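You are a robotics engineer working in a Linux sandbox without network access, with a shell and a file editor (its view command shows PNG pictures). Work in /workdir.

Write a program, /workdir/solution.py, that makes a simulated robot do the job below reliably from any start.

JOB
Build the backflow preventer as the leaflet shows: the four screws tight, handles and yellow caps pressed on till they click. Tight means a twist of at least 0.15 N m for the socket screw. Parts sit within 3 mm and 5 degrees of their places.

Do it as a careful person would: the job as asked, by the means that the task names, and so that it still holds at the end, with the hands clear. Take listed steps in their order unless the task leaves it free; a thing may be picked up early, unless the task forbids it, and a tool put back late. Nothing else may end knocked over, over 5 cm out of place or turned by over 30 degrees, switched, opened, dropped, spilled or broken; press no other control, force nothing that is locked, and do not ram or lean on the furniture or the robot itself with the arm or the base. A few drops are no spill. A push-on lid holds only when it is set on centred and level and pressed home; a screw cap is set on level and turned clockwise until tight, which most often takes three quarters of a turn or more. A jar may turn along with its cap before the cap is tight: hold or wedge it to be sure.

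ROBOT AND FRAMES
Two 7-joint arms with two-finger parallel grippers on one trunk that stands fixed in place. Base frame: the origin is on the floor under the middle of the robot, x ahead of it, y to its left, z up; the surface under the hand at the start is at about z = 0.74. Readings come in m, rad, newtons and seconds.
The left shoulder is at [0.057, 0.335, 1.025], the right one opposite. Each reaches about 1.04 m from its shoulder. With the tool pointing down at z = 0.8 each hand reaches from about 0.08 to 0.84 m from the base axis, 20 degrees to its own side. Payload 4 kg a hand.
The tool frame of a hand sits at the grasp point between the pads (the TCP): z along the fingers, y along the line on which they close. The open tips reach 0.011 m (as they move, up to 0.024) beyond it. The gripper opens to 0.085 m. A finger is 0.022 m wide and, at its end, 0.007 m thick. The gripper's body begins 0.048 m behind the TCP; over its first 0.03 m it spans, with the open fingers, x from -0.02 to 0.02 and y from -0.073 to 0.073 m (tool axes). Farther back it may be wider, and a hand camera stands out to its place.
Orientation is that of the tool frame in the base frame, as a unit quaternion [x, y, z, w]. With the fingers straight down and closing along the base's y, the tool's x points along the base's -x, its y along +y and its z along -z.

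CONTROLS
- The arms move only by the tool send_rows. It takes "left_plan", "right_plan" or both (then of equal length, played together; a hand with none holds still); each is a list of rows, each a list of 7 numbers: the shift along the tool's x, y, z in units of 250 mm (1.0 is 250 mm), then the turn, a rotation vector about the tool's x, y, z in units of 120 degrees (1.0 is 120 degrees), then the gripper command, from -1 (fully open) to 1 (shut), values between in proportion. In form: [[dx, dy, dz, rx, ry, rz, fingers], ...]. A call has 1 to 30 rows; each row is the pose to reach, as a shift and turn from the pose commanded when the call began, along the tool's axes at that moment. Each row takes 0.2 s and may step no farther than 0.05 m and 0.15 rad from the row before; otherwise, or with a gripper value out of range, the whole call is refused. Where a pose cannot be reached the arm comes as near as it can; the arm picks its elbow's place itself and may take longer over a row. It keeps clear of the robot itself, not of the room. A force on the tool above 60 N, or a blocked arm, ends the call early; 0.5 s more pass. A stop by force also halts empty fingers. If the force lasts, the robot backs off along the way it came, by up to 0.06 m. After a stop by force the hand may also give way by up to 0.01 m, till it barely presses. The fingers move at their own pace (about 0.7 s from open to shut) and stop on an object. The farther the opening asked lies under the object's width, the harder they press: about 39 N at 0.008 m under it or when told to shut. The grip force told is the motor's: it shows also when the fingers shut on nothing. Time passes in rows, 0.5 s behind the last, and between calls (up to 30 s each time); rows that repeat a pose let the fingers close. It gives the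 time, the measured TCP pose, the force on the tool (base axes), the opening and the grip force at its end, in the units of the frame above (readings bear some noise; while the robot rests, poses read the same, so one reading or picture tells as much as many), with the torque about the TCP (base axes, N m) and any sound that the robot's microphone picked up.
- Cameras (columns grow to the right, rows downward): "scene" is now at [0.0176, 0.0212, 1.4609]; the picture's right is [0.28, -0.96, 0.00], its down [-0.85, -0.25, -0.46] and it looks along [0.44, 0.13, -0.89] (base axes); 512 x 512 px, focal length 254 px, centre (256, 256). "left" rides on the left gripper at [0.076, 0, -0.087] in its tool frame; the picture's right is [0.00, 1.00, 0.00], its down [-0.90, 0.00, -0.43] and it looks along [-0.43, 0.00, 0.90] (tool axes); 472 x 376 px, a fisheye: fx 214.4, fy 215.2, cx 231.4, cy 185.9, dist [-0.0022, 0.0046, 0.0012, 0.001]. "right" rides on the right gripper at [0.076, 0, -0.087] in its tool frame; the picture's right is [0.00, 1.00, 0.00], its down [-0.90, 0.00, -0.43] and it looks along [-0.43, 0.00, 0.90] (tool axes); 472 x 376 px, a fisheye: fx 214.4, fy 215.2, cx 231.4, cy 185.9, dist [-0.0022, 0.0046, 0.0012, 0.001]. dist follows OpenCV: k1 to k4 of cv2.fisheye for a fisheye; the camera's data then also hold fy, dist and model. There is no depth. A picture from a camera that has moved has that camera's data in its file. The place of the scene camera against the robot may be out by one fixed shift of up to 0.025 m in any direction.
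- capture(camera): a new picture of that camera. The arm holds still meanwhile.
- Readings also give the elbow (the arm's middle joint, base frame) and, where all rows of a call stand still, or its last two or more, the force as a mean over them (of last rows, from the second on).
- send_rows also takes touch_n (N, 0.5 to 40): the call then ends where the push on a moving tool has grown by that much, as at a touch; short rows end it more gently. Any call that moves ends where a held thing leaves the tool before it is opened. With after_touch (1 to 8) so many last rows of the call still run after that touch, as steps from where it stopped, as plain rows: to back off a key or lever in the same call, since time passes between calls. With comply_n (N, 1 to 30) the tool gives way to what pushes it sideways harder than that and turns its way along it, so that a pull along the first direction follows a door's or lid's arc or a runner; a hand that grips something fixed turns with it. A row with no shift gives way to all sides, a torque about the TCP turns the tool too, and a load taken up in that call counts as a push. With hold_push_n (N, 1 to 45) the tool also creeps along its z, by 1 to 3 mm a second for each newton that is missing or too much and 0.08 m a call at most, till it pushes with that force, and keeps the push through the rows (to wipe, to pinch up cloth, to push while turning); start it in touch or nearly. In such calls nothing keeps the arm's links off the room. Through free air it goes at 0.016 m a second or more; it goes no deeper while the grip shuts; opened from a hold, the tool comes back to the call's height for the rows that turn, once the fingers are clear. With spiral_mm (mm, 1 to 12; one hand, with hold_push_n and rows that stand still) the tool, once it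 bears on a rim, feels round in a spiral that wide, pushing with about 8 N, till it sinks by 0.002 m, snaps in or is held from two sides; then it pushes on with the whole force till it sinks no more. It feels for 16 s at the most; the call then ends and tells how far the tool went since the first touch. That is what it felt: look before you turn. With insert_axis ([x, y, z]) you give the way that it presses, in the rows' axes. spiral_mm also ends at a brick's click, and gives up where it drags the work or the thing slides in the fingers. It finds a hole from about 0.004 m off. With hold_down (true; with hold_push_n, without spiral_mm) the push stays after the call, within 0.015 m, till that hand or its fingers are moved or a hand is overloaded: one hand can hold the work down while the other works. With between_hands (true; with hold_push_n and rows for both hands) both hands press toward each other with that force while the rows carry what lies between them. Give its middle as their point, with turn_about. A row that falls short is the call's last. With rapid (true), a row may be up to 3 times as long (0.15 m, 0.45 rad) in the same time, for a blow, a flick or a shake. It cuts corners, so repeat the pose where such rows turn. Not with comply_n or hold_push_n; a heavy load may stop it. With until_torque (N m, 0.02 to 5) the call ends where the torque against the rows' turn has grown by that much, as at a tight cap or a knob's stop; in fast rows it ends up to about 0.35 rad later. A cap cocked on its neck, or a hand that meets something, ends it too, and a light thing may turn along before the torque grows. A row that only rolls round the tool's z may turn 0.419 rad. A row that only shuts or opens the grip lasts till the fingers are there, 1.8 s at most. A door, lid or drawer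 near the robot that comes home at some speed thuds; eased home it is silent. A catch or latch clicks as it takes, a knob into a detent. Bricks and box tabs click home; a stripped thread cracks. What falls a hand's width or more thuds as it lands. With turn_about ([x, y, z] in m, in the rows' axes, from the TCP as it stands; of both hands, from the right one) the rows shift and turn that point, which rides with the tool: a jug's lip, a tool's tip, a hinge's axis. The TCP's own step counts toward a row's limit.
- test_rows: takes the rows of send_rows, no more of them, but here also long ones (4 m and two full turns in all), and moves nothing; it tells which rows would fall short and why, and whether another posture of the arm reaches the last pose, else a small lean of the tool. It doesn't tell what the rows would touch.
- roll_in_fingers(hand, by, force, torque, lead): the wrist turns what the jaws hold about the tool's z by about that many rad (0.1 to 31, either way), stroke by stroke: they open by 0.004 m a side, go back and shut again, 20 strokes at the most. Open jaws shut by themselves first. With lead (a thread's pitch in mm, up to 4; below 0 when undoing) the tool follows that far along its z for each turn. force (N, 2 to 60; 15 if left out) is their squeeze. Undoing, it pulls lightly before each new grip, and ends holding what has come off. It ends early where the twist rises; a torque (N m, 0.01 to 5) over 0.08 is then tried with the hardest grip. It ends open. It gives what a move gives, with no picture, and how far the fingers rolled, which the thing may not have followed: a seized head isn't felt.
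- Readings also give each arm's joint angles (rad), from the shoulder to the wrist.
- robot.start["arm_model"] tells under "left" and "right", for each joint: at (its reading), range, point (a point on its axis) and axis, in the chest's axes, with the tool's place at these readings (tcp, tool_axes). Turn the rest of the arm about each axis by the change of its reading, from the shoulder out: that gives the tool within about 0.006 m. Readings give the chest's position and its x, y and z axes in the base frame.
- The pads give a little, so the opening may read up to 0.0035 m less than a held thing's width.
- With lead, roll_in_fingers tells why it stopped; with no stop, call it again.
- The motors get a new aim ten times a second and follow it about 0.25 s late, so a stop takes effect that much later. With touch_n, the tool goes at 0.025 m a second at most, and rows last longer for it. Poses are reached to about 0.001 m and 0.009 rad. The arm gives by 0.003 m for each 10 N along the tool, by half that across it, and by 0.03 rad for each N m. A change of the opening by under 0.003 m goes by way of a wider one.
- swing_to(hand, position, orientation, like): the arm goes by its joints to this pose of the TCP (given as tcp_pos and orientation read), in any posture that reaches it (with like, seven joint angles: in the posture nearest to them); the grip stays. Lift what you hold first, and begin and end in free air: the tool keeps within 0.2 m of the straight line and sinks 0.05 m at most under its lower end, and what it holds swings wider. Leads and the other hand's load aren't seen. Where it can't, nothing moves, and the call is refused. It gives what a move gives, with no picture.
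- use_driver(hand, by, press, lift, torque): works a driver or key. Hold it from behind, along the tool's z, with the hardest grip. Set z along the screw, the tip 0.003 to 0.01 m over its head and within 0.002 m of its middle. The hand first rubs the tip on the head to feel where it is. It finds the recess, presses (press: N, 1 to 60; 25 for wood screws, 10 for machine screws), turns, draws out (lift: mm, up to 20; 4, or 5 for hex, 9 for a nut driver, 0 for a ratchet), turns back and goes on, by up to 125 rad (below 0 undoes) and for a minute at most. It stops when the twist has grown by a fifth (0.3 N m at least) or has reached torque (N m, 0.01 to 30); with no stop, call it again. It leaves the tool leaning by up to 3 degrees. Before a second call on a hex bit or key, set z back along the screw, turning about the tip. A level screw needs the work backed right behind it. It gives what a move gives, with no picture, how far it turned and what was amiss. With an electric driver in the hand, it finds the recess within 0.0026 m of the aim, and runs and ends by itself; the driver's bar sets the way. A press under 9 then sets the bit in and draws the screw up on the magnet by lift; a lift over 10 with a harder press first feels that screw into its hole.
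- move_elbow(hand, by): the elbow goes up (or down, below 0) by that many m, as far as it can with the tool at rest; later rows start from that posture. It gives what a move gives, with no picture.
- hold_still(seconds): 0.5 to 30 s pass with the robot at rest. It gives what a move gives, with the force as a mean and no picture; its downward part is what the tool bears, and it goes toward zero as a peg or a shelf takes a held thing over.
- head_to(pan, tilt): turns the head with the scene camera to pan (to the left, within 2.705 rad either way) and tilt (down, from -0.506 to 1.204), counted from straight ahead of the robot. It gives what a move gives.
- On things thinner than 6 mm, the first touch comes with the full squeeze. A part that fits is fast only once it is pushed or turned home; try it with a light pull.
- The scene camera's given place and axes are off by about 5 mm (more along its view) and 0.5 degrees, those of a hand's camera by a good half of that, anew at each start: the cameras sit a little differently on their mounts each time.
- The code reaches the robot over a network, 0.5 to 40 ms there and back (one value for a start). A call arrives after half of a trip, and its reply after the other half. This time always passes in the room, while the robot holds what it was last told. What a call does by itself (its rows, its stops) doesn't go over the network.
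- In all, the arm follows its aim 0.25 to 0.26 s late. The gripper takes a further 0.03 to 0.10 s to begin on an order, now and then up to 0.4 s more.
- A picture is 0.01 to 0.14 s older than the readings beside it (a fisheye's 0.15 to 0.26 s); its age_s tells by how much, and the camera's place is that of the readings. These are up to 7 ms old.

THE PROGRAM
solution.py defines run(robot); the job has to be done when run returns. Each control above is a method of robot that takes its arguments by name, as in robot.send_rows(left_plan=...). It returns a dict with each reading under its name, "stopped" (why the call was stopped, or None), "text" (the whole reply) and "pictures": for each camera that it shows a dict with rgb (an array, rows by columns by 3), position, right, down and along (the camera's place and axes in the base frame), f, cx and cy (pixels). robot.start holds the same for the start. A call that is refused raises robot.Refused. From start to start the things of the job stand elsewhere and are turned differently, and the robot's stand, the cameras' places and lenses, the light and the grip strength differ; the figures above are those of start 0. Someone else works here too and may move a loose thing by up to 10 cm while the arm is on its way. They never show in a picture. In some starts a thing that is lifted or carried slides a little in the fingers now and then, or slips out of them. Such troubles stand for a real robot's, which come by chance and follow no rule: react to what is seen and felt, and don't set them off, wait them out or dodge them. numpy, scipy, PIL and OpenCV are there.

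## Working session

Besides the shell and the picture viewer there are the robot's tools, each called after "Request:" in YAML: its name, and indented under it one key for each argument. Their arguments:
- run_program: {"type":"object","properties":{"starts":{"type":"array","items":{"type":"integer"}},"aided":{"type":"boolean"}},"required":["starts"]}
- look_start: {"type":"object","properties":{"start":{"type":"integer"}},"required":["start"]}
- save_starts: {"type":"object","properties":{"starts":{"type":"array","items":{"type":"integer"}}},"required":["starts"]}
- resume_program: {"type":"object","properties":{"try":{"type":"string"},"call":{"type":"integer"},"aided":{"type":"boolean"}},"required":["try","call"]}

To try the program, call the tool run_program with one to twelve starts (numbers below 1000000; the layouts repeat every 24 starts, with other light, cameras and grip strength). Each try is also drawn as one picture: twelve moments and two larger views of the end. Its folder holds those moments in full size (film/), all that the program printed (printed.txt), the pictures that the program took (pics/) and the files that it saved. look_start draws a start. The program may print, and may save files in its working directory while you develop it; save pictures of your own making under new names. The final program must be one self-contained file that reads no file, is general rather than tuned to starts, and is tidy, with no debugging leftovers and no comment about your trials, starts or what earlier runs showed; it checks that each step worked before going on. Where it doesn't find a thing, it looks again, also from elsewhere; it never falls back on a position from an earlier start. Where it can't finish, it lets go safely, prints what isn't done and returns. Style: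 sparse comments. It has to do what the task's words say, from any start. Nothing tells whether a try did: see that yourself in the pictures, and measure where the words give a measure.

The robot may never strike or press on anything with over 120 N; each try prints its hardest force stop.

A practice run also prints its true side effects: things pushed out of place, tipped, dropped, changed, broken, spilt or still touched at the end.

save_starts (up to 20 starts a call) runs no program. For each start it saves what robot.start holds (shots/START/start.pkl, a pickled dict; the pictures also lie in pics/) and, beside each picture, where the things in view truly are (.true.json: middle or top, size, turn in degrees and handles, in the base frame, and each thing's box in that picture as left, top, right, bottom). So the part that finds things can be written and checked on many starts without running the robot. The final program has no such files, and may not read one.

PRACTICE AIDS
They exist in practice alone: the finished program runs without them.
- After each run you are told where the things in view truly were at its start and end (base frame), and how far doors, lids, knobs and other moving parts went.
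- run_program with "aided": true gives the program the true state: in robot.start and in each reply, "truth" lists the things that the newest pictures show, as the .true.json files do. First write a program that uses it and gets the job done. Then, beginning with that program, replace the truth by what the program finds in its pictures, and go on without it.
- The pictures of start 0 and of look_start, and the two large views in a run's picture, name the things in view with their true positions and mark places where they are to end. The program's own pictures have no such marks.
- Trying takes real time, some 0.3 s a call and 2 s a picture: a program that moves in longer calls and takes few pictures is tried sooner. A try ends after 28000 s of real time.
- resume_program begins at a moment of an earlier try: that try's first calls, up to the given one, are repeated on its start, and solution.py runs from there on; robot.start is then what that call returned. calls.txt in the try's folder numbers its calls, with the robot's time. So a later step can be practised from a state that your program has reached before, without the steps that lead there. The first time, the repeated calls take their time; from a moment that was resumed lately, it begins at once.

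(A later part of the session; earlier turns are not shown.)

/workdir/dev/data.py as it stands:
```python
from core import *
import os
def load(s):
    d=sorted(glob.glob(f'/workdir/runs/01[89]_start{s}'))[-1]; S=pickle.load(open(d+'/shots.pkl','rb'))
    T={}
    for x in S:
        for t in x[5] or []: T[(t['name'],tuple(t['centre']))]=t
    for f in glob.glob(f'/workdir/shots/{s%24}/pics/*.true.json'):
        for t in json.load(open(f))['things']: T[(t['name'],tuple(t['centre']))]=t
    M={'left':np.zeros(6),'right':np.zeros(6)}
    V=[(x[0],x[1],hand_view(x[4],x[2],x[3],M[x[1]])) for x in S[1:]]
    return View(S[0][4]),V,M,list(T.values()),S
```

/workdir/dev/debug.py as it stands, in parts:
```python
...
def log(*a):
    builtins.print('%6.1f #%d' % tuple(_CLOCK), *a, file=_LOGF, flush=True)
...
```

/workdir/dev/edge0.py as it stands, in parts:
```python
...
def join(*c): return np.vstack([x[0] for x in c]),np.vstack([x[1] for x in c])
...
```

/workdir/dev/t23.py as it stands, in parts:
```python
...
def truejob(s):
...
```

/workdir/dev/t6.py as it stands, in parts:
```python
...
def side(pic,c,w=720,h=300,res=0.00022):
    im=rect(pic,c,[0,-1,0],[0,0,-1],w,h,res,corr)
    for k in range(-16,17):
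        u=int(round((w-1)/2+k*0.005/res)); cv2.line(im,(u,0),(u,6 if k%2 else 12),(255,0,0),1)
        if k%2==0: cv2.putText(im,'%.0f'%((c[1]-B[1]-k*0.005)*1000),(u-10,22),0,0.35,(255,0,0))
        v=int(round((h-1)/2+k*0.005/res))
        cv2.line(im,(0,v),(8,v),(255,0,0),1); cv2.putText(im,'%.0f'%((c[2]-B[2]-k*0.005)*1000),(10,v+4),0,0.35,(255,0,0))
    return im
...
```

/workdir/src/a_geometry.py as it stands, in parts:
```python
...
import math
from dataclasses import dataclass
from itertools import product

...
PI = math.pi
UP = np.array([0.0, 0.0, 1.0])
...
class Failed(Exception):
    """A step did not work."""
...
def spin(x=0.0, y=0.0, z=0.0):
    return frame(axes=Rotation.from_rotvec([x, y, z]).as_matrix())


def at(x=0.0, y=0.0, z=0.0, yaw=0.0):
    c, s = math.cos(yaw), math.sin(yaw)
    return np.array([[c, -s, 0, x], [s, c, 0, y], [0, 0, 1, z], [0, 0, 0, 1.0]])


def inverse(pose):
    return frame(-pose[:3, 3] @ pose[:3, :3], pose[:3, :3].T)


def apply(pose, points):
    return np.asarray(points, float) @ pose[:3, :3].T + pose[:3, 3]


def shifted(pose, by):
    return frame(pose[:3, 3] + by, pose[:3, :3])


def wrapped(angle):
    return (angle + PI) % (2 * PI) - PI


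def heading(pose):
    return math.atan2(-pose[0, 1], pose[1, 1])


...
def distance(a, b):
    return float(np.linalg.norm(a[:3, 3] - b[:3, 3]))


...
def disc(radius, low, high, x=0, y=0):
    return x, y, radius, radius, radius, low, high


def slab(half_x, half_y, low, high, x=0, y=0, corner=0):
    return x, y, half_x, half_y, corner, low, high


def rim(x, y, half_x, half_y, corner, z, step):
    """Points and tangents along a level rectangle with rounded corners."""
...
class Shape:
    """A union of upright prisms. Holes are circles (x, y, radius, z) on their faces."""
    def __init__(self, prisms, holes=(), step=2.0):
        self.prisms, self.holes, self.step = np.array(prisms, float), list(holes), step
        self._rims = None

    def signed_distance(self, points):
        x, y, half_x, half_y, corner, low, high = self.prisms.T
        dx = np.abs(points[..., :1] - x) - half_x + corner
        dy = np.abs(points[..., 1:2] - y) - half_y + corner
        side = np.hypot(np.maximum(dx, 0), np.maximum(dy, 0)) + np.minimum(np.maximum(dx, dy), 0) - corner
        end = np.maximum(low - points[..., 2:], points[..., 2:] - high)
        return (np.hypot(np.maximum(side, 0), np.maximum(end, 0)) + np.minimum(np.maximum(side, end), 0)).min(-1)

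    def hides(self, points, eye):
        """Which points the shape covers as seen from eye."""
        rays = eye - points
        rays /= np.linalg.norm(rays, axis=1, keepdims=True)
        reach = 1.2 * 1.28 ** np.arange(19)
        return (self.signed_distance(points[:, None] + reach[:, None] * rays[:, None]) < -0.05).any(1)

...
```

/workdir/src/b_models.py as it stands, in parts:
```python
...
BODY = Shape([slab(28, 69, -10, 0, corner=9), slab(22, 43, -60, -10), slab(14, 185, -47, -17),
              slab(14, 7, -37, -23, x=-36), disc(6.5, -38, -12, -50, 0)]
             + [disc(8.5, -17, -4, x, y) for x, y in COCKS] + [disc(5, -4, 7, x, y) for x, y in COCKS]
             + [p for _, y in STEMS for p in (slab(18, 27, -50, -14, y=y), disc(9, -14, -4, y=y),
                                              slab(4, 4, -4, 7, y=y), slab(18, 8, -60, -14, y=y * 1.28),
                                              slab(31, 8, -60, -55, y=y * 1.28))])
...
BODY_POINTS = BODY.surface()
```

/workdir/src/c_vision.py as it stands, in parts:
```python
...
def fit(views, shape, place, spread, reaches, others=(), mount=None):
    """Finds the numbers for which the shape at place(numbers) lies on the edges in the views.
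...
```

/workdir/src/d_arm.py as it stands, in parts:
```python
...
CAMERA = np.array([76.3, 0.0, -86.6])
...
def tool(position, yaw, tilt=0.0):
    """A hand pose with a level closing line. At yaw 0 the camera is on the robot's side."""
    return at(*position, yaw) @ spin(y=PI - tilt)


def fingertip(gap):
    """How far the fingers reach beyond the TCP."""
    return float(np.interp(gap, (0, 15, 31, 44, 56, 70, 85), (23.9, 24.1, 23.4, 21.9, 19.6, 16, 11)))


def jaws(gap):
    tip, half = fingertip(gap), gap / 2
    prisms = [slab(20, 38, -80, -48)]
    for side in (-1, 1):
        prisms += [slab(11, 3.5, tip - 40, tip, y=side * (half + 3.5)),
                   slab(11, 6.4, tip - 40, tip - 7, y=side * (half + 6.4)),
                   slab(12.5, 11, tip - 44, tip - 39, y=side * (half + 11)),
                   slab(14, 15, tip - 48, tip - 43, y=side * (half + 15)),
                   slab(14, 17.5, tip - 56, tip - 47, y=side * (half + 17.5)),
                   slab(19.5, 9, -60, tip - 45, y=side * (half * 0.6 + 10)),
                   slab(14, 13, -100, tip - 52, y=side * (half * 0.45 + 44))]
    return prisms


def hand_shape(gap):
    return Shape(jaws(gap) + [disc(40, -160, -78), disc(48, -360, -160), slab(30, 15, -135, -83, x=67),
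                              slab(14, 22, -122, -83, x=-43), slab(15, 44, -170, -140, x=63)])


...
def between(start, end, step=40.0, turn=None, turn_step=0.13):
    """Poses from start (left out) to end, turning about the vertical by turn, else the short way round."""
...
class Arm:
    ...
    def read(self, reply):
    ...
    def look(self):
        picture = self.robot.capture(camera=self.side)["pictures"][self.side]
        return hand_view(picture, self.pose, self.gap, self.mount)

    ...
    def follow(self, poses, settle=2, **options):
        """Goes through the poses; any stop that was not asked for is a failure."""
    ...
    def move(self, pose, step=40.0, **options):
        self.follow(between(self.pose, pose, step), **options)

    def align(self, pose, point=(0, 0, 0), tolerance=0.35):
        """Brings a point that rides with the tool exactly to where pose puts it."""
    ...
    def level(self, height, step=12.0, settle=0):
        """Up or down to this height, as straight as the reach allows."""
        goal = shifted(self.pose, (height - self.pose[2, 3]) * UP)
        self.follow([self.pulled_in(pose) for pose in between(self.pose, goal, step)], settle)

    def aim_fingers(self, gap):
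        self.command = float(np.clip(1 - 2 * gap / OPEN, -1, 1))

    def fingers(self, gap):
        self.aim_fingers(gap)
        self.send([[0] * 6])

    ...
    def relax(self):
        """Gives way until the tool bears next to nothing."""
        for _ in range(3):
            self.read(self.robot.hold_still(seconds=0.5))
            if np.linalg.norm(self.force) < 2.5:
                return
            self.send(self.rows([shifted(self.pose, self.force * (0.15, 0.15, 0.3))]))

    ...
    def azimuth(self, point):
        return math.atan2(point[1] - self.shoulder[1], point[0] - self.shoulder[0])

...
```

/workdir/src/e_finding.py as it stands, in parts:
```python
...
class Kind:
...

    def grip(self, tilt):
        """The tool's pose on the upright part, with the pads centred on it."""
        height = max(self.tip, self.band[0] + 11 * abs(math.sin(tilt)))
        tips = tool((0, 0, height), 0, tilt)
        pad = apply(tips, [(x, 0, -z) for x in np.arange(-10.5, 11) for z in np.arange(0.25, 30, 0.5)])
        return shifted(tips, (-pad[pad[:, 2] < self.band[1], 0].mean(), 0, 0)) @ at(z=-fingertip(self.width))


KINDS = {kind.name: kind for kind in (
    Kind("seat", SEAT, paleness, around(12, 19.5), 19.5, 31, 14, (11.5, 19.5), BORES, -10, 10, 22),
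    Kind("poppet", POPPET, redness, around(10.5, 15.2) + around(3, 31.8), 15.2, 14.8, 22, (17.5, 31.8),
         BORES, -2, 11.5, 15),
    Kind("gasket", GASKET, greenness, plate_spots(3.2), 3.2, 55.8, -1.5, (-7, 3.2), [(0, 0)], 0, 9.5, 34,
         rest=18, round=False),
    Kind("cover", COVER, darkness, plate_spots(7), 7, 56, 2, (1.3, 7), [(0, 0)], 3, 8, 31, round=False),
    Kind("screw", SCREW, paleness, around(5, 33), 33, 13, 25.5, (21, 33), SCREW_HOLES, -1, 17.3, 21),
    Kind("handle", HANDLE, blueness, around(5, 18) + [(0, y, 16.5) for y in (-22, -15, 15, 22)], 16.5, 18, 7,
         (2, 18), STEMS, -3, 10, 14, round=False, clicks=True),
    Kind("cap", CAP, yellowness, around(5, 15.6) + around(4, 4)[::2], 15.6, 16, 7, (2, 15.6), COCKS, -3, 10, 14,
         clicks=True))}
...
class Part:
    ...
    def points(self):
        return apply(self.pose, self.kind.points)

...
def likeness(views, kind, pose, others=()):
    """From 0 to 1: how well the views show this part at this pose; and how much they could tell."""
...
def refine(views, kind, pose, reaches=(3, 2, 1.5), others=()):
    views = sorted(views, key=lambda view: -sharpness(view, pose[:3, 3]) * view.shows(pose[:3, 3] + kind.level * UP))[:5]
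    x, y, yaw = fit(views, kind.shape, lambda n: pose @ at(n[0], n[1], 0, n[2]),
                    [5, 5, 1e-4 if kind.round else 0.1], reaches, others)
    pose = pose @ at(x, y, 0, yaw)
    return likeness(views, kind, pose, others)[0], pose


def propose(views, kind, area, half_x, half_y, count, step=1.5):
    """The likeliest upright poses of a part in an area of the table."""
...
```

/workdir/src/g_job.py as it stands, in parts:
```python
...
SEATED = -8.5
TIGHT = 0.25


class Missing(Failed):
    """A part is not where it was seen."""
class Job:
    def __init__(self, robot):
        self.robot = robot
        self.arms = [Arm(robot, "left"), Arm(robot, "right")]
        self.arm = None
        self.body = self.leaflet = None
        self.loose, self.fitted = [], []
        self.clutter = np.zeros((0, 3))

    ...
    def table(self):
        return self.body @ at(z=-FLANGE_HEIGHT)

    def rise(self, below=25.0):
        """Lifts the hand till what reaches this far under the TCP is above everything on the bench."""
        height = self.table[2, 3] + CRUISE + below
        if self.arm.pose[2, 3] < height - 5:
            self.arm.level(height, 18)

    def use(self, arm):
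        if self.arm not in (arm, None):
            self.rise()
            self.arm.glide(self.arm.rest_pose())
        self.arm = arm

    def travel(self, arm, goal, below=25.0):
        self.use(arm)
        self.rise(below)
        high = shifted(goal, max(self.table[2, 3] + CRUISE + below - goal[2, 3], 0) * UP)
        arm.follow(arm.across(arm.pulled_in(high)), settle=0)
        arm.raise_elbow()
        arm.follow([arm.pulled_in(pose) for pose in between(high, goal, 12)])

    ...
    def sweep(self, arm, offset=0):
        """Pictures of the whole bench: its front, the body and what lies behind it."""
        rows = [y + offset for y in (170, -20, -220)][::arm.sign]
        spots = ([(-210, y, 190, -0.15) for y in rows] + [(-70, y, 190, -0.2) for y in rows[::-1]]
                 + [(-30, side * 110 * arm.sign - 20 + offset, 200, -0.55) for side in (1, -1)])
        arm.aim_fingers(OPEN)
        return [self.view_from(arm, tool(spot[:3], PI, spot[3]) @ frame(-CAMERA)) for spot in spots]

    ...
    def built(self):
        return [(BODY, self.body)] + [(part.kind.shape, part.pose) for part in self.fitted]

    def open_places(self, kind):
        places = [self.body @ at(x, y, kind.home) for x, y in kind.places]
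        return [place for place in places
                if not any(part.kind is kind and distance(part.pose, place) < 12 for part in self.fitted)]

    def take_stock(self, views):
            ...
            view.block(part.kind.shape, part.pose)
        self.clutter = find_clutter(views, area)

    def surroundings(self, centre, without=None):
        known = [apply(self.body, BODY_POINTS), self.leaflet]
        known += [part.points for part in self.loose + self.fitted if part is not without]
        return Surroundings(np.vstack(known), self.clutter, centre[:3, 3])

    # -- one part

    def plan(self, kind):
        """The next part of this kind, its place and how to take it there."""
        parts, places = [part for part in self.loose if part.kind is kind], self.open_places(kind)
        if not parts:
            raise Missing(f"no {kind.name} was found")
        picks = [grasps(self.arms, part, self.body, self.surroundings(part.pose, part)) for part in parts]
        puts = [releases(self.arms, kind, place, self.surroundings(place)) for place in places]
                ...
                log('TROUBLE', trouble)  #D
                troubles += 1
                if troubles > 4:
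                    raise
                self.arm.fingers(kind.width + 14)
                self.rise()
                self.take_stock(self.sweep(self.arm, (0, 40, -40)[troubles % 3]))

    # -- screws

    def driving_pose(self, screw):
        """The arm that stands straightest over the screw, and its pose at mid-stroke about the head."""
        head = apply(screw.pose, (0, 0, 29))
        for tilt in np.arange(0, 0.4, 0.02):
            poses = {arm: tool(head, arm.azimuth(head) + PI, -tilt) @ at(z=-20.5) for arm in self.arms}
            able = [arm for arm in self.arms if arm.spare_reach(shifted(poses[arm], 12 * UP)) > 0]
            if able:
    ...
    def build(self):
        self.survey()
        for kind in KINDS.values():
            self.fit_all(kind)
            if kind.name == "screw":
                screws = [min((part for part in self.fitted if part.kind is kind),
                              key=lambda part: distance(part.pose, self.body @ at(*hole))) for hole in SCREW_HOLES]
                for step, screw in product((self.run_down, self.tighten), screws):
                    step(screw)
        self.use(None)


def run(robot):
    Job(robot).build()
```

```bash
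cd /workdir; python3 - <<'E'
p='src/e_finding.py'; s=open(p).read()
a=s.index('    def grip(self, tilt):'); b=s.index('KINDS = ')
s=s[:a]+'''    def grip(self, tilt, shift):
        """The tool's pose on the upright part, with the pads centred on it but for shift."""
        height = max(self.tip, self.band[0] + 11 * abs(math.sin(tilt)))
        tips = tool((0, 0, height), 0, tilt)
        pad = apply(tips, [(x, 0, -z) for x in np.arange(-10.5, 11) for z in np.arange(0.25, 30, 0.5)])
        return shifted(tips, (shift - pad[pad[:, 2] < self.band[1], 0].mean(), 0, 0)) @ at(z=-fingertip(self.width))


'''+s[b:]
s=s.replace('19.5, 31, 14, (11.5, 19.5)','19.5, 31, 11.5, (11, 19.5)').replace('15.2, 14.8, 22, (17.5, 31.8)','15.2, 14.8, 19, (17, 31.8)')
s=s.replace('33, 13, 25.5, (21, 33)','33, 13, 24.5, (21, 33)').replace('16.5, 18, 7,','16.5, 18, 5,').replace('15.6, 16, 7, (2','15.6, 16, 5, (2')
s=s.replace('[(0, 0)], 3, 8, 31','[(0, 0)], 3, 6.5, 31')
open(p,'w').write(s)
E
cat > src/f_planning.py <<'E'


# ---------------------------------------------------------------- planning

# A grip is a tilt about the closing line and a shift of the pads along the bench.
PLAIN_GRIPS = [(tilt, 0) for tilt in (0, -0.15, 0.15, -0.3, 0.3, -0.45, 0.45, -0.6, 0.6)]
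ALL_GRIPS = PLAIN_GRIPS + [(0, 6), (0, -6), (-0.3, 6), (0.3, -6), (-0.6, 5), (-0.75, 0)]
LOOK_BACK = 50.0


class Surroundings:
    """Points to keep clear of near a place: those of known things, and those of clutter, which are less sure."""

    def __init__(self, known, clutter, centre):
        self.clouds = [cloud[np.linalg.norm(cloud[:, :2] - centre[:2], axis=1) < 230] for cloud in (known, clutter)]

    def clearances(self, shape, pose, limit=7.0):
        x, y, half_x, half_y, _, low, high = shape.prisms.T
        least = np.array([(x - half_x).min(), (y - half_y).min(), low.min()]) - limit
        most = np.array([(x + half_x).max(), (y + half_y).max(), high.max()]) + limit
        found = []
        for cloud in self.clouds:
            local = apply(inverse(pose), cloud)
            found.append(shape.signed_distance(local[((local > least) & (local < most)).all(1)]).min(initial=limit))
        return found

    def cost(self, shape, poses):
        worst = 0
        for pose in poses:
            known, clutter = self.clearances(shape, pose)
            if known < 0.5:
                return math.inf
            worst = max(worst, (7 - known) ** 2 / 8 + 2 / known - 2 / 7 + min((7 - clutter) ** 2 / 12, 15))
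        return worst


@dataclass
class Option:
    cost: float = math.inf
    arm: Arm = None
    grasp: np.ndarray = None
    opening: float = 0.0
    release: np.ndarray = None


def cheapest(options):
    return min(options, key=lambda option: option.cost, default=Option())


def posture_cost(arm, poses):
    reach = min(map(arm.spare_reach, poses))
    turn = min(map(arm.spare_turn, poses)) if reach > 0 else 0
    if turn < 0.55:
        return math.inf
    twist = abs(wrapped(heading(poses[0]) - arm.azimuth(poses[0][:3, 3]) - PI))
    return 4 * max(1.1 - turn, 0) + max(20 - reach, 0) / 10 + 0.3 * twist


def best_of_each(arms, kind, pose, grips, way_from, rate):
    """For each arm and grip, the best option over all turns of the hand about the part at pose."""
    best = defaultdict(Option)
    for grip in grips:
        hold = kind.grip(*grip)
        for yaw in np.arange(24) * PI / 12 if kind.round else (PI / 2, -PI / 2):
            way = way_from(pose @ at(yaw=yaw) @ hold)
            costs = {arm: posture_cost(arm, way[:2]) for arm in arms}
            if any(cost < best[arm, grip].cost for arm, cost in costs.items()):
                near, opening = rate(way)
                for arm, cost in costs.items():
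                    best[arm, grip] = cheapest([best[arm, grip], Option(cost + near, arm, way[0], opening)])
    return best


def way_out(grasp):
    """A grasp, the pose from which the hand looks at it, and others that it passes on leaving."""
    back = [grasp @ at(z=-step) for step in (0, LOOK_BACK, 12, 28)]
    return back + [shifted(back[1], height * UP) for height in (30, 60)]


def grasps(arms, part, body, surroundings, grips=PLAIN_GRIPS, margins=(14,)):
    kind = part.kind
    hands = {margin: hand_shape(kind.width + margin) for margin in margins}
    spots = apply(inverse(body) @ part.pose, kind.spots)

    def rate(way):
        cost, margin = min((surroundings.cost(hand, way) + (14 - margin) / 3, margin) for margin, hand in hands.items())
        if cost < math.inf:
            cost += 8 * BODY.hides(spots, apply(inverse(body) @ way[1], CAMERA)).mean()
            cost += 0.3 * surroundings.cost(kind.shape, [pose @ inverse(way[0]) @ part.pose for pose in way[1:]])
        return cost, kind.width + margin

    return best_of_each(arms, kind, part.pose, grips, way_out, rate)


def releases(arms, kind, place, surroundings, grips=PLAIN_GRIPS):
    hand = hand_shape(kind.width + 7)
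    return best_of_each(arms, kind, place, grips,
                        lambda pose: [shifted(pose, lift * UP) for lift in (0, kind.hover + 8, 70)],
                        lambda way: (surroundings.cost(hand, way), kind.width + 7))


def combine(picks, puts, current):
    return cheapest(replace(pick, release=puts[arm, (tilt, shift)].grasp,
                            cost=pick.cost + puts[arm, (tilt, shift)].cost + 7 * abs(tilt) + abs(shift) / 2
                            + (arm is not current)) for (arm, (tilt, shift)), pick in picks.items())


def best_drag(arms, part, surroundings):
    """How to draw a part out of a corner with the shut fingers' lower edge on its top."""
    kind, hand = part.kind, hand_shape(0)
    top = apply(part.pose, kind.shape.prisms[:, 6].max() * UP)
    near_side = -11 if kind.name == "seat" else 1.5
    ways = []
    for angle in np.arange(24) * PI / 12:
        shift = 45 * np.array([math.cos(angle), math.sin(angle), 0])
        if all(surroundings.clearances(kind.shape, shifted(part.pose, s * shift))[0] > 0.5 for s in (0.15, 0.3, 0.6)):
            room = min(surroundings.clearances(kind.shape, shifted(part.pose, shift), 40))
            ways.append(((40 - room) / 4, shift))
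    options = []
    for tilt, yaw, aside in product((-0.3, -0.55, -0.8), np.arange(24) * PI / 12, (0, -4, 4)):
        press = at(*top, yaw) @ tool((-near_side, aside, 0), 0, tilt) @ at(11, 0, -fingertip(0))
        cost = surroundings.cost(hand, way_out(press)) + 2 * abs(tilt) + abs(aside) / 4
        for arm, (cramped, shift) in product(arms, sorted(ways, key=lambda way: way[0])[:3] * (cost < math.inf)):
            way = [shifted(press, s * shift) for s in (0, 0.3, 0.6, 1)]
            total = cost + cramped + posture_cost(arm, way + way_out(press)[1:2]) + surroundings.cost(hand, way[1:]) / 2
            options.append(Option(total, arm, press, release=way[-1]))
    return cheapest(options)
E
python3 - <<'E'
p='/workdir/src/a_geometry.py'; s=open(p).read()
s=s.replace("from dataclasses import dataclass","from collections import defaultdict\nfrom dataclasses import dataclass, replace")
open(p,'w').write(s)
p='/workdir/src/g_job.py'; s=open(p).read()
a=s.index('    # -- one part'); b=s.index('    # -- screws')
s=s[:a]+'''    # -- choosing

    def grasps(self, part, *choices, without=None):
        return grasps(self.arms, part, self.body, self.surroundings(part.pose, without or part), *choices)

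    def plan(self, kind):
        """The next part of this kind, where it goes (None: out of its corner) and how."""
        parts, places = [part for part in self.loose if part.kind is kind], self.open_places(kind)
        if not parts:
            raise Missing(f"no {kind.name} was found")
        puts = [releases(self.arms, kind, place, self.surroundings(place)) for place in places]
        options = [[combine(picks, put, self.arm) for put in puts] for picks in map(self.grasps, parts)]
        costs = np.minimum([[option.cost for option in row] for row in options], 30)
        i, j = min(zip(*linear_sum_assignment(costs)), key=lambda pair: costs[pair])
        part = parts[i]
        if costs[i, j] < 10:
            return part, places[j], options[i][j]
        picks = self.grasps(part, ALL_GRIPS, (14, 7))
        puts = [releases(self.arms, kind, place, self.surroundings(place), ALL_GRIPS) for place in places]
        choices = [(place, combine(picks, put, self.arm)) for place, put in zip(places, puts)]
        if not kind.rest and cheapest(option for _, option in choices).cost > 14:
            choices += self.relays(part, picks, puts)
            drag = best_drag(self.arms, part, self.surroundings(part.pose, part))
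            if cheapest(picks.values()).cost > 8:
                choices.append((None, replace(drag, cost=drag.cost + (18 if kind.points[:, 2].max() < 25 else 60))))
        place, option = min(choices, key=lambda choice: choice[1].cost)
        if option.cost == math.inf:
            raise Failed(f"no hand can take a {kind.name} to its place")
        return part, place, option

    def relays(self, part, picks, puts):
        """Free spots on the bench where a hand can leave the part for a better grip."""
        kind, around = part.kind, self.surroundings(self.table @ at(-160, 0), part)
        spots = [self.table @ at(x, y) for x, y in product(range(-260, -80, 25), range(-125, 126, 25))]
        spots.sort(key=lambda spot: abs(spot[1, 3]) + abs(spot[0, 3] - 450))
        free = (spot for spot in spots if min(around.clearances(Shape([disc(30, 0, 80)]), spot, 10)) > 3)
        choices = []
        for spot, yaw in product(islice(free, 0, 6, 2), [0] if kind.round else np.arange(6) * PI / 6):
            there = self.grasps(Part(kind, spot @ at(yaw=yaw)), ALL_GRIPS, without=part)
            first = combine(picks, there, self.arm)
            second = cheapest(combine(there, put, first.arm) for put in puts)
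            choices.append((spot @ at(yaw=yaw), replace(first, cost=first.cost + second.cost + 4)))
        return choices

    # -- one part

    def look_closely(self, arm, part):
        """Finds the part anew in a picture from close by."""
        kind, view = part.kind, arm.look()
        score, pose = refine([view], kind, part.pose, (6, 4, 3, 2, 1.5), self.built())
        log('   close look', '%.2f' % score, (pose - part.pose)[:2, 3], '%.1f' % np.degrees(heading(pose) - heading(part.pose)))  #D
        if score < 0.25 or distance(pose, part.pose) > 4:
            raise Missing(f"the {kind.name} is not where it was")
        moved, part.pose = pose @ inverse(part.pose), pose
        return moved

    def reach_in(self, arm, pose):
        """Advances the fingers gently; what stops them is kept in mind."""
        arm.move(pose, 5, touch_n=5, settle=0)
        if arm.stopped:
            tips = [(0, side * (arm.gap / 2 + 4), fingertip(arm.gap)) for side in (-1, 1)]
            self.clutter = np.vstack([self.clutter, apply(arm.pose, tips)])
            arm.move(arm.pose @ at(z=-30), 8)
            raise Failed("something is in the fingers' way")

    def pick(self, part, option):
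        """Grips and lifts the part and returns its pose in the hand."""
        kind, arm = part.kind, option.arm
        self.use(arm)
        arm.aim_fingers(option.opening)
        self.travel(arm, option.grasp @ at(z=-LOOK_BACK))
        grasp = self.look_closely(arm, part) @ option.grasp
        self.reach_in(arm, grasp)
        arm.align(grasp, (0, 0, 20), 0.8)
        arm.fingers(0)
        if not -4.5 < arm.gap - kind.width < 2:
            arm.fingers(option.opening)
            arm.move(grasp @ at(z=-LOOK_BACK), 8)
            raise Missing(f"the fingers missed the {kind.name}")
        held = inverse(arm.pose) @ part.pose
        held[1, 3] = 0
        self.loose.remove(part)
        self.carried = part, held
        if kind.rest:
            self.clutter = np.vstack([self.clutter, part.points])
        self.in_hand(arm, kind, held)  #D
        lifted = shifted(arm.pose, 3 * UP)
        arm.follow([lifted] + between(lifted, grasp @ at(z=-LOOK_BACK), 8), 0)
        return held

    def in_hand(self, arm, kind, held):
        """The part's pose in the hand, as a new picture shows it."""
        view, pads = arm.look(), at(z=fingertip(kind.width) - 5)

        def slid(x, z, turn):
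            return at(x, 0, z) @ pads @ spin(y=turn) @ inverse(pads) @ held

        numbers = fit([view], kind.shape, lambda n: arm.pose @ slid(*n), [2, 3, 0.1], (4, 3, 2, 1.5))
        log('   in hand', kind.name, 'perp %.1f' % (numbers[:2] @ (0.82, 0.58)), numbers[:2], '%.1f deg' % np.degrees(numbers[2]), 'score %.2f %.2f' % (likeness([view], kind, arm.pose @ held)[0], likeness([view], kind, arm.pose @ slid(*numbers))[0]), 'gap %.1f' % arm.gap)  #D
        return held

    def carry(self, place, lift):
        """Takes the held part to lift above place; returns the tool's pose that has it in place."""
        (part, held), arm = self.carried, self.arm
        release = place @ inverse(held)
        self.travel(arm, shifted(release, lift * UP), release[2, 3] - place[2, 3])
        if arm.gap < part.kind.width - 5:
            raise Missing(f"the {part.kind.name} slipped out")
        self.in_hand(arm, part.kind, held)
        return release

    def release(self):
        arm, kind = self.arm, self.carried[0].kind
        arm.relax()
        arm.fingers(kind.width + 7)
        self.carried = None
        arm.level(arm.pose[2, 3] + 45, 6, 2)

    def set_down(self, place):
        part = self.carried[0]
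        self.arm.move(shifted(self.carry(place, 20), -3 * UP), 2, touch_n=4, settle=0)
        part.pose = place
        self.loose.append(part)
        self.release()

    def insert(self, place):
        """Lowers the held part home, feeling round for the way wherever it meets a rim."""
        (part, held), arm = self.carried, self.arm
        kind = part.kind
        release = self.carry(place, kind.hover + 8)

        def height():
            return (arm.pose @ held)[2, 3] - place[2, 3]

        def push(line, start, end, force):
            lifts = np.linspace(start, end, math.ceil((start - end) / 1.5) + 1)
            arm.follow([shifted(line, lift * UP) for lift in lifts], 1, touch_n=force)
            log('   push %.1f' % height(), ((arm.pose @ held) - place)[:2, 3], arm.force, 'CLICK' * ('click' in arm.reply['text']))  #D
            if arm.gap < kind.width - 5:
                raise Missing(f"the {kind.name} slipped out")

        arm.move(shifted(release, (kind.entry + 2) * UP), 5, touch_n=5, settle=0)
        barrier = max(kind.entry, height() - 2.5)
        for aside in SEARCH:
            line = shifted(release, aside)
            push(line, barrier + 1.5, barrier - 2.4, 4)
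            if height() < barrier - 1.2:
                push(line, height() - 1, -5, 15 if kind.clicks else 6)
                if height() < 1:
                    return
                barrier = height()
            elif height() > barrier + 0.7:
                barrier = height()
        raise Failed(f"the {kind.name} does not go in")

    def drag(self, part, option):
        arm = option.arm
        self.use(arm)
        arm.aim_fingers(25)
        self.travel(arm, option.grasp @ at(z=-LOOK_BACK))
        press = self.look_closely(arm, part) @ option.grasp
        arm.aim_fingers(0)
        self.reach_in(arm, shifted(press, 3 * UP))
        arm.move(shifted(press, -3 * UP), 1, touch_n=4, settle=0)
        shift = (option.release - option.grasp)[:3, 3]
        down = shifted(press, (arm.pose[2, 3] - press[2, 3] - 1.3) * UP)
        arm.follow([down] + between(down, shifted(down, shift), 3), 0)
        arm.level(arm.pose[2, 3] + 6)
        arm.aim_fingers(40)
        arm.move(arm.pose @ at(z=-LOOK_BACK), 10)
        views = [arm.look()]
        found = [refine(views, part.kind, pose, others=self.built())
                 for pose in propose(views, part.kind, shifted(part.pose, 0.7 * shift), 30, 30, 3)]
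        score, pose = max(found, key=lambda pair: pair[0], default=(0, None))
        if score < 0.25:
            raise Missing(f"the {part.kind.name} is not where it was drawn")
        log('   dragged', '%.2f' % score, shift, (pose - part.pose)[:2, 3])  #D
        part.pose = pose

    def inspect(self, views, part):
        """How well the views show the part in its place, and how far above that it is."""
        others = [(shape, pose) for shape, pose in self.built() if pose is not part.pose]
        numbers = fit(views, part.kind.shape, lambda n: part.pose @ at(*n), [0.3, 0.3, 4, 0.03], (5, 3, 2, 1.5), others)
        score = likeness(views, part.kind, part.pose @ at(*numbers), others)[0]
        log('   inspect', part.kind.name, '%.2f' % score, numbers[:3], '%.1f deg' % np.degrees(numbers[3]))  #D
        return score, numbers[2]

    def advance(self, kind):
        """Takes one part of this kind a step nearer to its place."""
        part, place, option = self.plan(kind)
        log('PLAN', kind.name, option.arm.side, 'cost %.1f' % option.cost, 'tilt %.2f' % math.acos(min(1, -option.grasp[2, 2])), 'open %.0f' % (option.opening - kind.width), (inverse(self.body) @ part.pose)[:3, 3], '->', place if place is None else (inverse(self.body) @ place)[:3, 3])  #D
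        if place is None:
            return self.drag(part, option)
        held = self.pick(part, option)
        turn = heading(option.release @ held) - heading(place)
        place = place @ at(yaw=turn if kind.round else PI * round(turn / PI))
        if place[2, 3] < self.table[2, 3] + 1:
            return self.set_down(place)
        self.insert(place)
        self.release()
        part.pose = place
        self.inspect([self.arm.look()], part)
        self.fitted.append(part)

    def let_go(self):
        """Puts back what the hand still holds."""
        if self.carried and self.arm.gap > self.carried[0].kind.width - 5:
            self.set_down(self.carried[0].pose)
        self.carried = None
        self.rise()

    def fit_all(self, kind):
        troubles = 0
        for _ in range(5 * len(kind.places) + 4):
            if not self.open_places(kind):
                return
            try:
                self.advance(kind)
            except Failed as trouble:
                log('TROUBLE', trouble)  #D
                troubles += 1
                if troubles > 3:
                    raise
                self.let_go()
                if isinstance(trouble, Missing):
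                    self.take_stock(self.sweep(self.arm, (0, 40, -40)[troubles % 3]))
        raise Failed(f"a {kind.name} could not be fitted")

'''+s[b:]
s=s.replace('''TIGHT = 0.25
''','''TIGHT = 0.25
SEARCH = [(0, 0, 0)] * 2 + [(radius * math.cos(a), radius * math.sin(a), 0)
                            for radius, count in ((0.8, 5), (1.5, 8), (2.3, 11)) for a in 2 * PI * np.arange(count) / count]
''')
s=s.replace("self.arm = None\n        self.body","self.arm = self.carried = None\n        self.body")
s=s.replace('''def run(robot):
    Job(robot).build()''','''def run(robot):
    job = Job(robot)
    try:
        job.build()
    except Failed as trouble:
        print("Not done:", trouble)''')
s=s.replace('''                    step(screw)
''','''                    step(screw)
''').replace('''            self.fit_all(kind)
            if kind.name''','''            try:  #D
                self.fit_all(kind)
            except Failed as trouble:  #D
                print('GAVE UP', trouble); log('GAVE UP', trouble); self.let_go()  #D
                if kind.name in ('seat', 'poppet', 'gasket', 'cover'): continue  #D
            if kind.name == 'screw' and len(self.open_places(kind)) > 2: continue  #D
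            if kind.name''')
open(p,'w').write(s)
p='/workdir/src/a_geometry.py'; s=open(p).read()
s=s.replace("from itertools import product","from itertools import islice, product")
open(p,'w').write(s)
E
cat > dev/t26.py <<'E'
from t23 import *
for s in map(int,sys.argv[1:]):
    J=truejob(s); t1=time.time(); line='%d n%d'%(s,len(J.loose))
    for kind in KINDS.values():
        line+=' |'+kind.name[:2]
        for k in range(9):
            if not J.open_places(kind): break
            try: part,place,plan=J.plan(kind)
            except Failed as e: line+=' FAIL%s'%[(inverse(J.body)@p.pose)[:2,3].round() for p in J.loose if p.kind is kind]; break
            line+=' %s%.0f/%.0f'%(plan.arm.side[0],plan.cost,math.acos(min(1,-plan.grasp[2,2]))/0.15); J.arm=plan.arm
            if place is None: line+='D'; part.pose=shifted(part.pose,(plan.release-plan.grasp)[:3,3])
            elif place[2,3]<741: line+='R'; part.pose=place
            else: J.loose.remove(part); part.pose=place; J.fitted.append(part)
    print(line,'%.0fs'%(time.time()-t1),flush=True)
E
export OMP_NUM_THREADS=1 OPENBLAS_NUM_THREADS=1; (timeout 550 python3 dev/t26.py 2 0 3 5 > v/o1.txt 2>&1 &  timeout 550 python3 dev/t26.py 9 10 8 11 > v/o2.txt 2>&1; wait); cat v/o1.txt v/o2.txt
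```

```text
Traceback (most recent call last):
  File "/workdir/dev/t26.py", line 8, in <module>
    try: part,place,plan=J.plan(kind)
                         ~~~~~~^^^^^^
  File "/workdir/src/g_job.py", line 156, in plan
    drag = best_drag(self.arms, part, self.surroundings(part.pose, part))
  File "/workdir/src/f_planning.py", line 123, in best_drag
    for arm, (cramped, shift) in product(arms, sorted(ways, key=lambda way: way[0])[:3] * (cost < math.inf)):
                                               ~~~~~~~~~~~~~~~~~~~~~~~~~~~~~~~~~~~~~~~~~^~~~~~~~~~~~~~~~~~~
TypeError: can't multiply sequence by non-int of type 'numpy.bool'
9 n15 |se l4/0 l11/2 |po l0/0 l1/0 |ga l7/0 |co r2/0 |sc r0/0 r0/0 r0/0 r0/0 |ha l2/0 l3/2 |ca l0/0 l0/0 FAIL[array([-36., -15.])] 128s
Traceback (most recent call last):
  File "/workdir/dev/t26.py", line 8, in <module>
    try: part,place,plan=J.plan(kind)
                         ~~~~~~^^^^^^
  File "/workdir/src/g_job.py", line 156, in plan
    drag = best_drag(self.arms, part, self.surroundings(part.pose, part))
  File "/workdir/src/f_planning.py", line 123, in best_drag
    for arm, (cramped, shift) in product(arms, sorted(ways, key=lambda way: way[0])[:3] * (cost < math.inf)):
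                                               ~~~~~~~~~~~~~~~~~~~~~~~~~~~~~~~~~~~~~~~~~^~~~~~~~~~~~~~~~~~~
TypeError: can't multiply sequence by non-int of type 'numpy.bool'
```

```bash
cd /workdir; python3 - <<'E'
p='/workdir/src/f_planning.py'; s=open(p).read()
a=s.index('    def __init__(self, known'); b=s.index('    def cost(')
s=s[:a]+'''    def __init__(self, known, clutter, centre):
        known, clutter = (cloud[np.linalg.norm(cloud[:, :2] - centre[:2], axis=1) < 220] for cloud in (known, clutter))
        self.cloud = np.vstack([known, clutter]).T.astype(np.float32, order="C")
        self.known = len(known)

    def clearances(self, shape, pose, limit=7.0):
        back = inverse(pose).astype(np.float32)
        local = back[:3, :3] @ self.cloud + back[:3, 3:]
        near = np.flatnonzero(shape.may_be_near(local, limit))
        gaps = shape.signed_distance(local[:, near].T)
        return gaps[near < self.known].min(initial=limit), gaps[near >= self.known].min(initial=limit)

'''+s[b:]
s=s.replace("sorted(ways, key=lambda way: way[0])[:3] * (cost < math.inf)","ways if cost < math.inf else ()")
s=s.replace("    options = []\n    for tilt, yaw, aside","    options, ways = [], sorted(ways, key=lambda way: way[0])[:3]\n    for tilt, yaw, aside")
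open(p,'w').write(s)
p='/workdir/src/a_geometry.py'; s=open(p).read()
s=s.replace("        self._rims = None\n","        self._rims, self._widths = None, {}\n")
s=s.replace('''    def hides(self''','''    def may_be_near(self, columns, limit):
        """A quick test of points, given as columns, against the shape's width at their height."""
        x, y, half_x, half_y, _, low, high = self.prisms.T
        base = low.min() - limit - 2
        if limit not in self._widths:
            levels = np.arange(base, high.max() + limit + 4)[:, None]
            there = (levels > low - limit - 1) & (levels < high + limit)
            self._widths[limit] = [((np.abs(middle) + half + limit) * there).max(1).astype(np.float32)
                                   for middle, half in ((x, half_x), (y, half_y))]
        wide, deep = (widths.take((columns[2] - base).astype(int), mode="clip") for widths in self._widths[limit])
        return (np.abs(columns[0]) < wide) & (np.abs(columns[1]) < deep)

    def hides(self''')
open(p,'w').write(s)
E
cat > dev/t25.py <<'E'
from t23 import *
cases=[('cap',-39,22,0),('cap',-45,-22,0),('cap',-36,-15,0),('cap',-33,-12,0),('handle',-30,88,17)]
hand=hand_shape(0); t0=time.time(); n=0
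for name,x,y,yaw0 in cases:
    kind=KINDS[name]; top=np.array([x,y,-60+kind.shape.prisms[:,6].max()]); sur=Surroundings(BODY_POINTS,np.zeros((0,3)),top)
    out=[]
    for tilt in (-0.5,-0.8,-1.0,-1.15):
        row=[]
        for near in (2,-1,-4):
            best=(-9,0,0)
            for a,aside in product(np.arange(120,250,10),(0,-4,4,-7,7)):
                g=at(*top,np.radians(a))@tool((-near,aside,0),0,tilt)@at(11,0,-fingertip(0)); n+=1
                best=max(best,(sur.clearances(hand,g)[0],a,aside))
            row.append('%.1f@%d/%d'%best)
        out.append('t%.1f '%-tilt+' '.join(row))
    print(name,x,y,' | '.join(out))
print((time.time()-t0)/n*1000,'ms')
E
python3 dev/t25.py
```

```text
cap -39 22 t0.5 -2.8@160/0 -1.8@150/-4 -0.4@150/-4 | t0.8 -0.2@160/0 1.8@170/-7 4.1@170/-7 | t1.0 1.7@170/-4 4.6@170/-4 6.9@170/-7 | t1.1 6.3@180/-7 7.0@180/-7 7.0@180/-7
cap -45 -22 t0.5 -0.7@210/4 0.9@210/7 3.0@210/7 | t0.8 4.0@190/7 6.4@190/7 7.0@200/7 | t1.0 7.0@190/7 7.0@200/7 7.0@230/4 | t1.1 7.0@200/7 7.0@230/4 7.0@230/7
cap -36 -15 t0.5 -4.3@180/7 -3.9@200/7 -2.4@200/7 | t0.8 -2.3@190/7 -1.0@200/7 0.6@200/7 | t1.0 -0.9@190/7 1.2@190/7 2.2@200/7 | t1.1 1.7@190/7 2.3@190/7 3.4@210/7
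cap -33 -12 t0.5 -4.8@180/7 -4.4@190/7 -4.2@210/7 | t0.8 -3.4@200/7 -2.2@200/7 -1.5@200/7 | t1.0 -2.2@180/7 -1.2@190/7 -0.6@200/7 | t1.1 -1.1@190/7 -0.6@200/7 1.0@210/7
handle -30 88 t0.5 -0.1@140/7 1.3@140/7 3.2@140/7 | t0.8 3.3@130/7 5.5@130/7 7.0@140/7 | t1.0 5.7@140/7 7.0@140/7 7.0@210/-7 | t1.1 7.0@140/7 7.0@210/-7 7.0@210/-7
0.9516037427462064 ms
```

```bash
cd /workdir; python3 - <<'E'
p='/workdir/src/f_planning.py'; s=open(p).read()
a=s.index('    near_side = '); b=s.index('    ways = []')
s=s[:a]+'    middle = -11 if kind.name == "seat" else 0\n'+s[b:]
a=s.index('    for tilt, yaw, aside'); b=s.index('        for arm, (cramped')
s=s[:a]+'''    for tilt, yaw, beyond, aside in product((-0.5, -0.8, -1.0, -1.15), np.arange(36) * PI / 18, (1.5, -1),
                                            (0, -4, 4, -6.5, 6.5)):
        press = at(*top, yaw) @ tool((-middle - beyond, aside, 0), 0, tilt) @ at(11, 0, -fingertip(0))
        cost = surroundings.cost(hand, way_out(press)) + 3 * abs(tilt) + abs(aside) / 6 + (beyond < 0)
'''+s[b:]
open(p,'w').write(s)
p='/workdir/src/g_job.py'; s=open(p).read()
s=s.replace("        arm.aim_fingers(25)\n","        arm.aim_fingers(0)\n").replace("        arm.aim_fingers(0)\n        self.reach_in","        self.reach_in")
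s=s.replace('''        arm.aim_fingers(40)
        arm.move(arm.pose @ at(z=-LOOK_BACK), 10)''','''        arm.move(arm.pose @ at(z=-LOOK_BACK), 10)''')
s=s.replace('''            drag = best_drag(self.arms, part, self.surroundings(part.pose, part))
            if cheapest(picks.values()).cost > 8:
''','''            if cheapest(picks.values()).cost > 10:
                drag = best_drag(self.arms, part, self.surroundings(part.pose, part))
''')
open(p,'w').write(s)
E
export OMP_NUM_THREADS=1 OPENBLAS_NUM_THREADS=1; (timeout 550 python3 dev/t26.py 2 0 3 5 > v/o1.txt 2>&1 &  timeout 550 python3 dev/t26.py 9 10 8 11 > v/o2.txt 2>&1; wait); cat v/o1.txt v/o2.txt
```

```text
2 n15 |se l7/2 r7/2 |po r2/1 r2/2 |ga r11/4 |co r7/3 |sc r1/1 l2/1 r8/2 FAIL[array([ 43., -57.])] |ha r2/1 l4/1 |ca l1/1 l3/2 r24/8D r3/1 38s
0 n15 |se l5/0 r7/1 |po l1/0 l0/0 |ga r8/0 |co r2/1 |sc r0/0 l1/0 l0/0 l1/0 |ha r1/0 r20/3D l2/0 |ca l1/1 r1/0 l6/3 27s
3 n15 |se r4/0 r4/0 |po r0/0 l1/0 |ga l7/0 |co r2/0 |sc r0/0 r0/0 l1/0 l1/0 |ha l1/0 l27/3D l26/3D l27/3D l26/3D l27/3D l26/3D l27/3D l26/3D |ca l0/0 l1/0 l1/0 95s
5 n15 |se l5/0 l7/2 |po l0/0 r1/0 |ga r7/0 |co r1/0 |sc r0/0 r0/0 r0/0 l1/0 |ha l1/0 l3/2 |ca l0/0 l0/0 r10/2 21s
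9 n15 |se l4/0 l11/2 |po l0/0 l1/0 |ga l7/0 |co r2/0 |sc r0/0 r0/0 r0/0 r0/0 |ha l2/0 l3/2 |ca l0/0 l0/0 l31/8D r1/0 41s
10 n15 |se l4/0 l3/0 |po l0/0 l0/0 |ga r8/0 |co r1/0 |sc r0/0 r0/0 l1/0 l0/0 |ha l4/2 r24/8D r5/0 |ca r0/0 r0/0 r0/0 24s
8 n15 |se l4/0 l3/0 |po l0/0 l0/0 |ga r8/0 |co r1/0 |sc r0/0 r0/0 r0/0 r1/0 |ha r8/1 r9/0 |ca r1/0 l1/0 l25/8D l1/0 41s
11 n15 |se l4/0 l4/0 |po l0/0 l0/0 |ga l7/0 |co l2/0 |sc l0/0 l0/0 l1/0 l3/2 |ha l1/0 l2/1 |ca l0/0 l0/0 l1/0 13s
```

```bash
cd /workdir; python3 - <<'E'
p='/workdir/src/d_arm.py'; s=open(p).read()
s=s.replace("slab(19.5, 9, -60, tip - 45, y=side * (half * 0.6 + 10))","slab(19.5, 9, -60, tip - 55, y=side * (half * 0.6 + 10))")
s=s.replace("slab(14, 13, -100, tip - 52,","slab(14, 13, -100, tip - 56,")
open(p,'w').write(s)
p='/workdir/src/e_finding.py'; s=open(p).read()
a=s.index('    def grip(self, tilt, shift):'); b=s.index('KINDS = ')
s=s[:a]+'''    def grip(self, tilt, shift=0, twist=0):
        """The tool's pose on the upright part, the pads centred on it but for shift; None if they would miss it."""
        height = max(self.tip, self.band[0] + 11 * abs(math.sin(tilt)))
        tips = tool((0, 0, height), 0, tilt)
        pad = apply(tips, [(x, 0, -z) for x in np.arange(-10.75, 11, 0.5) for z in np.arange(0.25, 30, 0.5)])
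        covered = pad[pad[:, 2] < self.band[1], 0]
        shift -= covered.mean()
        if np.sum(np.abs(covered + shift) < 1) < 24:
            return None
        return at(yaw=twist) @ shifted(tips, (shift, 0, 0)) @ at(z=-fingertip(self.width))


'''+s[b:]
open(p,'w').write(s)
p='/workdir/src/f_planning.py'; s=open(p).read()
a=s.index('# A grip is'); b=s.index('LOOK_BACK =')
s=s[:a]+'''# A grip is a tilt about the closing line, a shift of the pads along the bench and a twist about the part.
PLAIN_GRIPS = [(tilt, 0, 0) for tilt in (0, -0.15, 0.15, -0.3, 0.3, -0.45, 0.45, -0.6, 0.6)]
ALL_GRIPS = list(product((0, -0.15, 0.15, -0.22, -0.3, 0.3, -0.45, 0.45, -0.6, 0.6, -0.75), (0, -5, 5, -9.5, 9.5),
                         (0, -0.3, 0.3)))
'''+s[b:]
s=s.replace('''        hold = kind.grip(*grip)
        for yaw''','''        hold = kind.grip(*grip)
        if hold is None or (grip[2] and kind.name != "handle"):
            continue
        for yaw''')
a=s.index('def combine('); b=s.index('def best_drag(')
s=s[:a]+'''def awkwardness(grip):
    return 7 * abs(grip[0]) + (grip[1] / 4) ** 2 + 3 * abs(grip[2])


def combine(picks, puts, current, care=1.0):
    return cheapest(replace(pick, release=puts[arm, grip].grasp,
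                            cost=pick.cost + puts[arm, grip].cost + care * awkwardness(grip) + (arm is not current))
                    for (arm, grip), pick in picks.items())


'''+s[b:]
open(p,'w').write(s)
p='/workdir/src/g_job.py'; s=open(p).read()
s=s.replace('''        puts = [releases(self.arms, kind, place, self.surroundings(place), ALL_GRIPS) for place in places]
''','''        ranked = sorted(picks, key=lambda key: picks[key].cost + awkwardness(key[1]))
        grips = sorted({*PLAIN_GRIPS, *(key[1] for key in ranked[:16] if picks[key].cost < math.inf)})
        puts = [releases(self.arms, kind, place, self.surroundings(place), grips) for place in places]
''')
s=s.replace("self.relays(part, picks, puts)","self.relays(part, grips, picks, puts)").replace("def relays(self, part, picks, puts)","def relays(self, part, grips, picks, puts)")
s=s.replace("spot @ at(yaw=yaw)), ALL_GRIPS, without=part)","spot @ at(yaw=yaw)), grips, without=part)")
s=s.replace("first = combine(picks, there, self.arm)","first = combine(picks, there, self.arm, 0.3)").replace("first.cost + second.cost + 4","first.cost + second.cost + 3")
s=s.replace("choices).cost > 14","choices).cost > 12")
open(p,'w').write(s)
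E
python3 - <<'E'
import sys; sys.path.insert(0,'/workdir/dev')
from t23 import *
J=truejob(3)
for p in J.loose:
    if p.kind.name=='handle': print(p.pose[:2,3],(inverse(J.body)@p.pose)[:2,3],np.degrees(wrapped(2*heading(p.pose))/2))
for k in KINDS.values(): print(k.name,[g[:2] for g in ALL_GRIPS if g[2]==0 and g[0]<=0 and abs(g[1])<6 and k.grip(*g) is None])
E
export OMP_NUM_THREADS=1 OPENBLAS_NUM_THREADS=1; (timeout 550 python3 dev/t26.py 2 0 > v/o1.txt 2>&1 &  timeout 550 python3 dev/t26.py 3 10 > v/o2.txt 2>&1; wait); cat v/o1.txt v/o2.txt
```

```text
[646. 145.] [51.13 55.11] 0.9999999999999887
[455.  86.] [-139.87   -3.9 ] -19.99999999999998
seat []
poppet []
gasket []
cover [(-0.22, 5), (-0.3, 5), (-0.45, -5), (-0.45, 5), (-0.6, -5), (-0.6, 5), (-0.75, -5), (-0.75, 5)]
screw []
handle []
cap []
2 n15 |se l7/2 r7/2 |po r2/1 r2/2 |ga r11/4 |co r7/3 |sc r1/1 l4/1 l4/3 r69/5D r4/2 |ha r2/1 l4/1 |ca l1/1 l3/2 r24/8D r3/1 47s
0 n15 |se l5/0 r6/1 |po l1/0 l0/0 |ga r8/0 |co r2/1 |sc r0/0 l1/0 l0/0 l1/0 |ha r1/0 r20/3D l2/0 |ca l1/1 r1/0 l6/3 30s
3 n15 |se r4/0 r4/0 |po r0/0 l1/0 |ga l7/0 |co r2/0 |sc r0/0 r0/0 l1/0 l1/0 |ha l1/0 l27/3D l26/3D l27/3D l26/3D l27/3D l26/3D l27/3D l26/3D |ca l0/0 l1/0 l1/0 110s
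10 n15 |se l4/0 l3/0 |po l0/0 l0/0 |ga r8/0 |co r1/0 |sc r0/0 r0/0 l1/0 l0/0 |ha l4/2 r24/8D r4/0 |ca r0/0 r0/0 r0/0 23s
```

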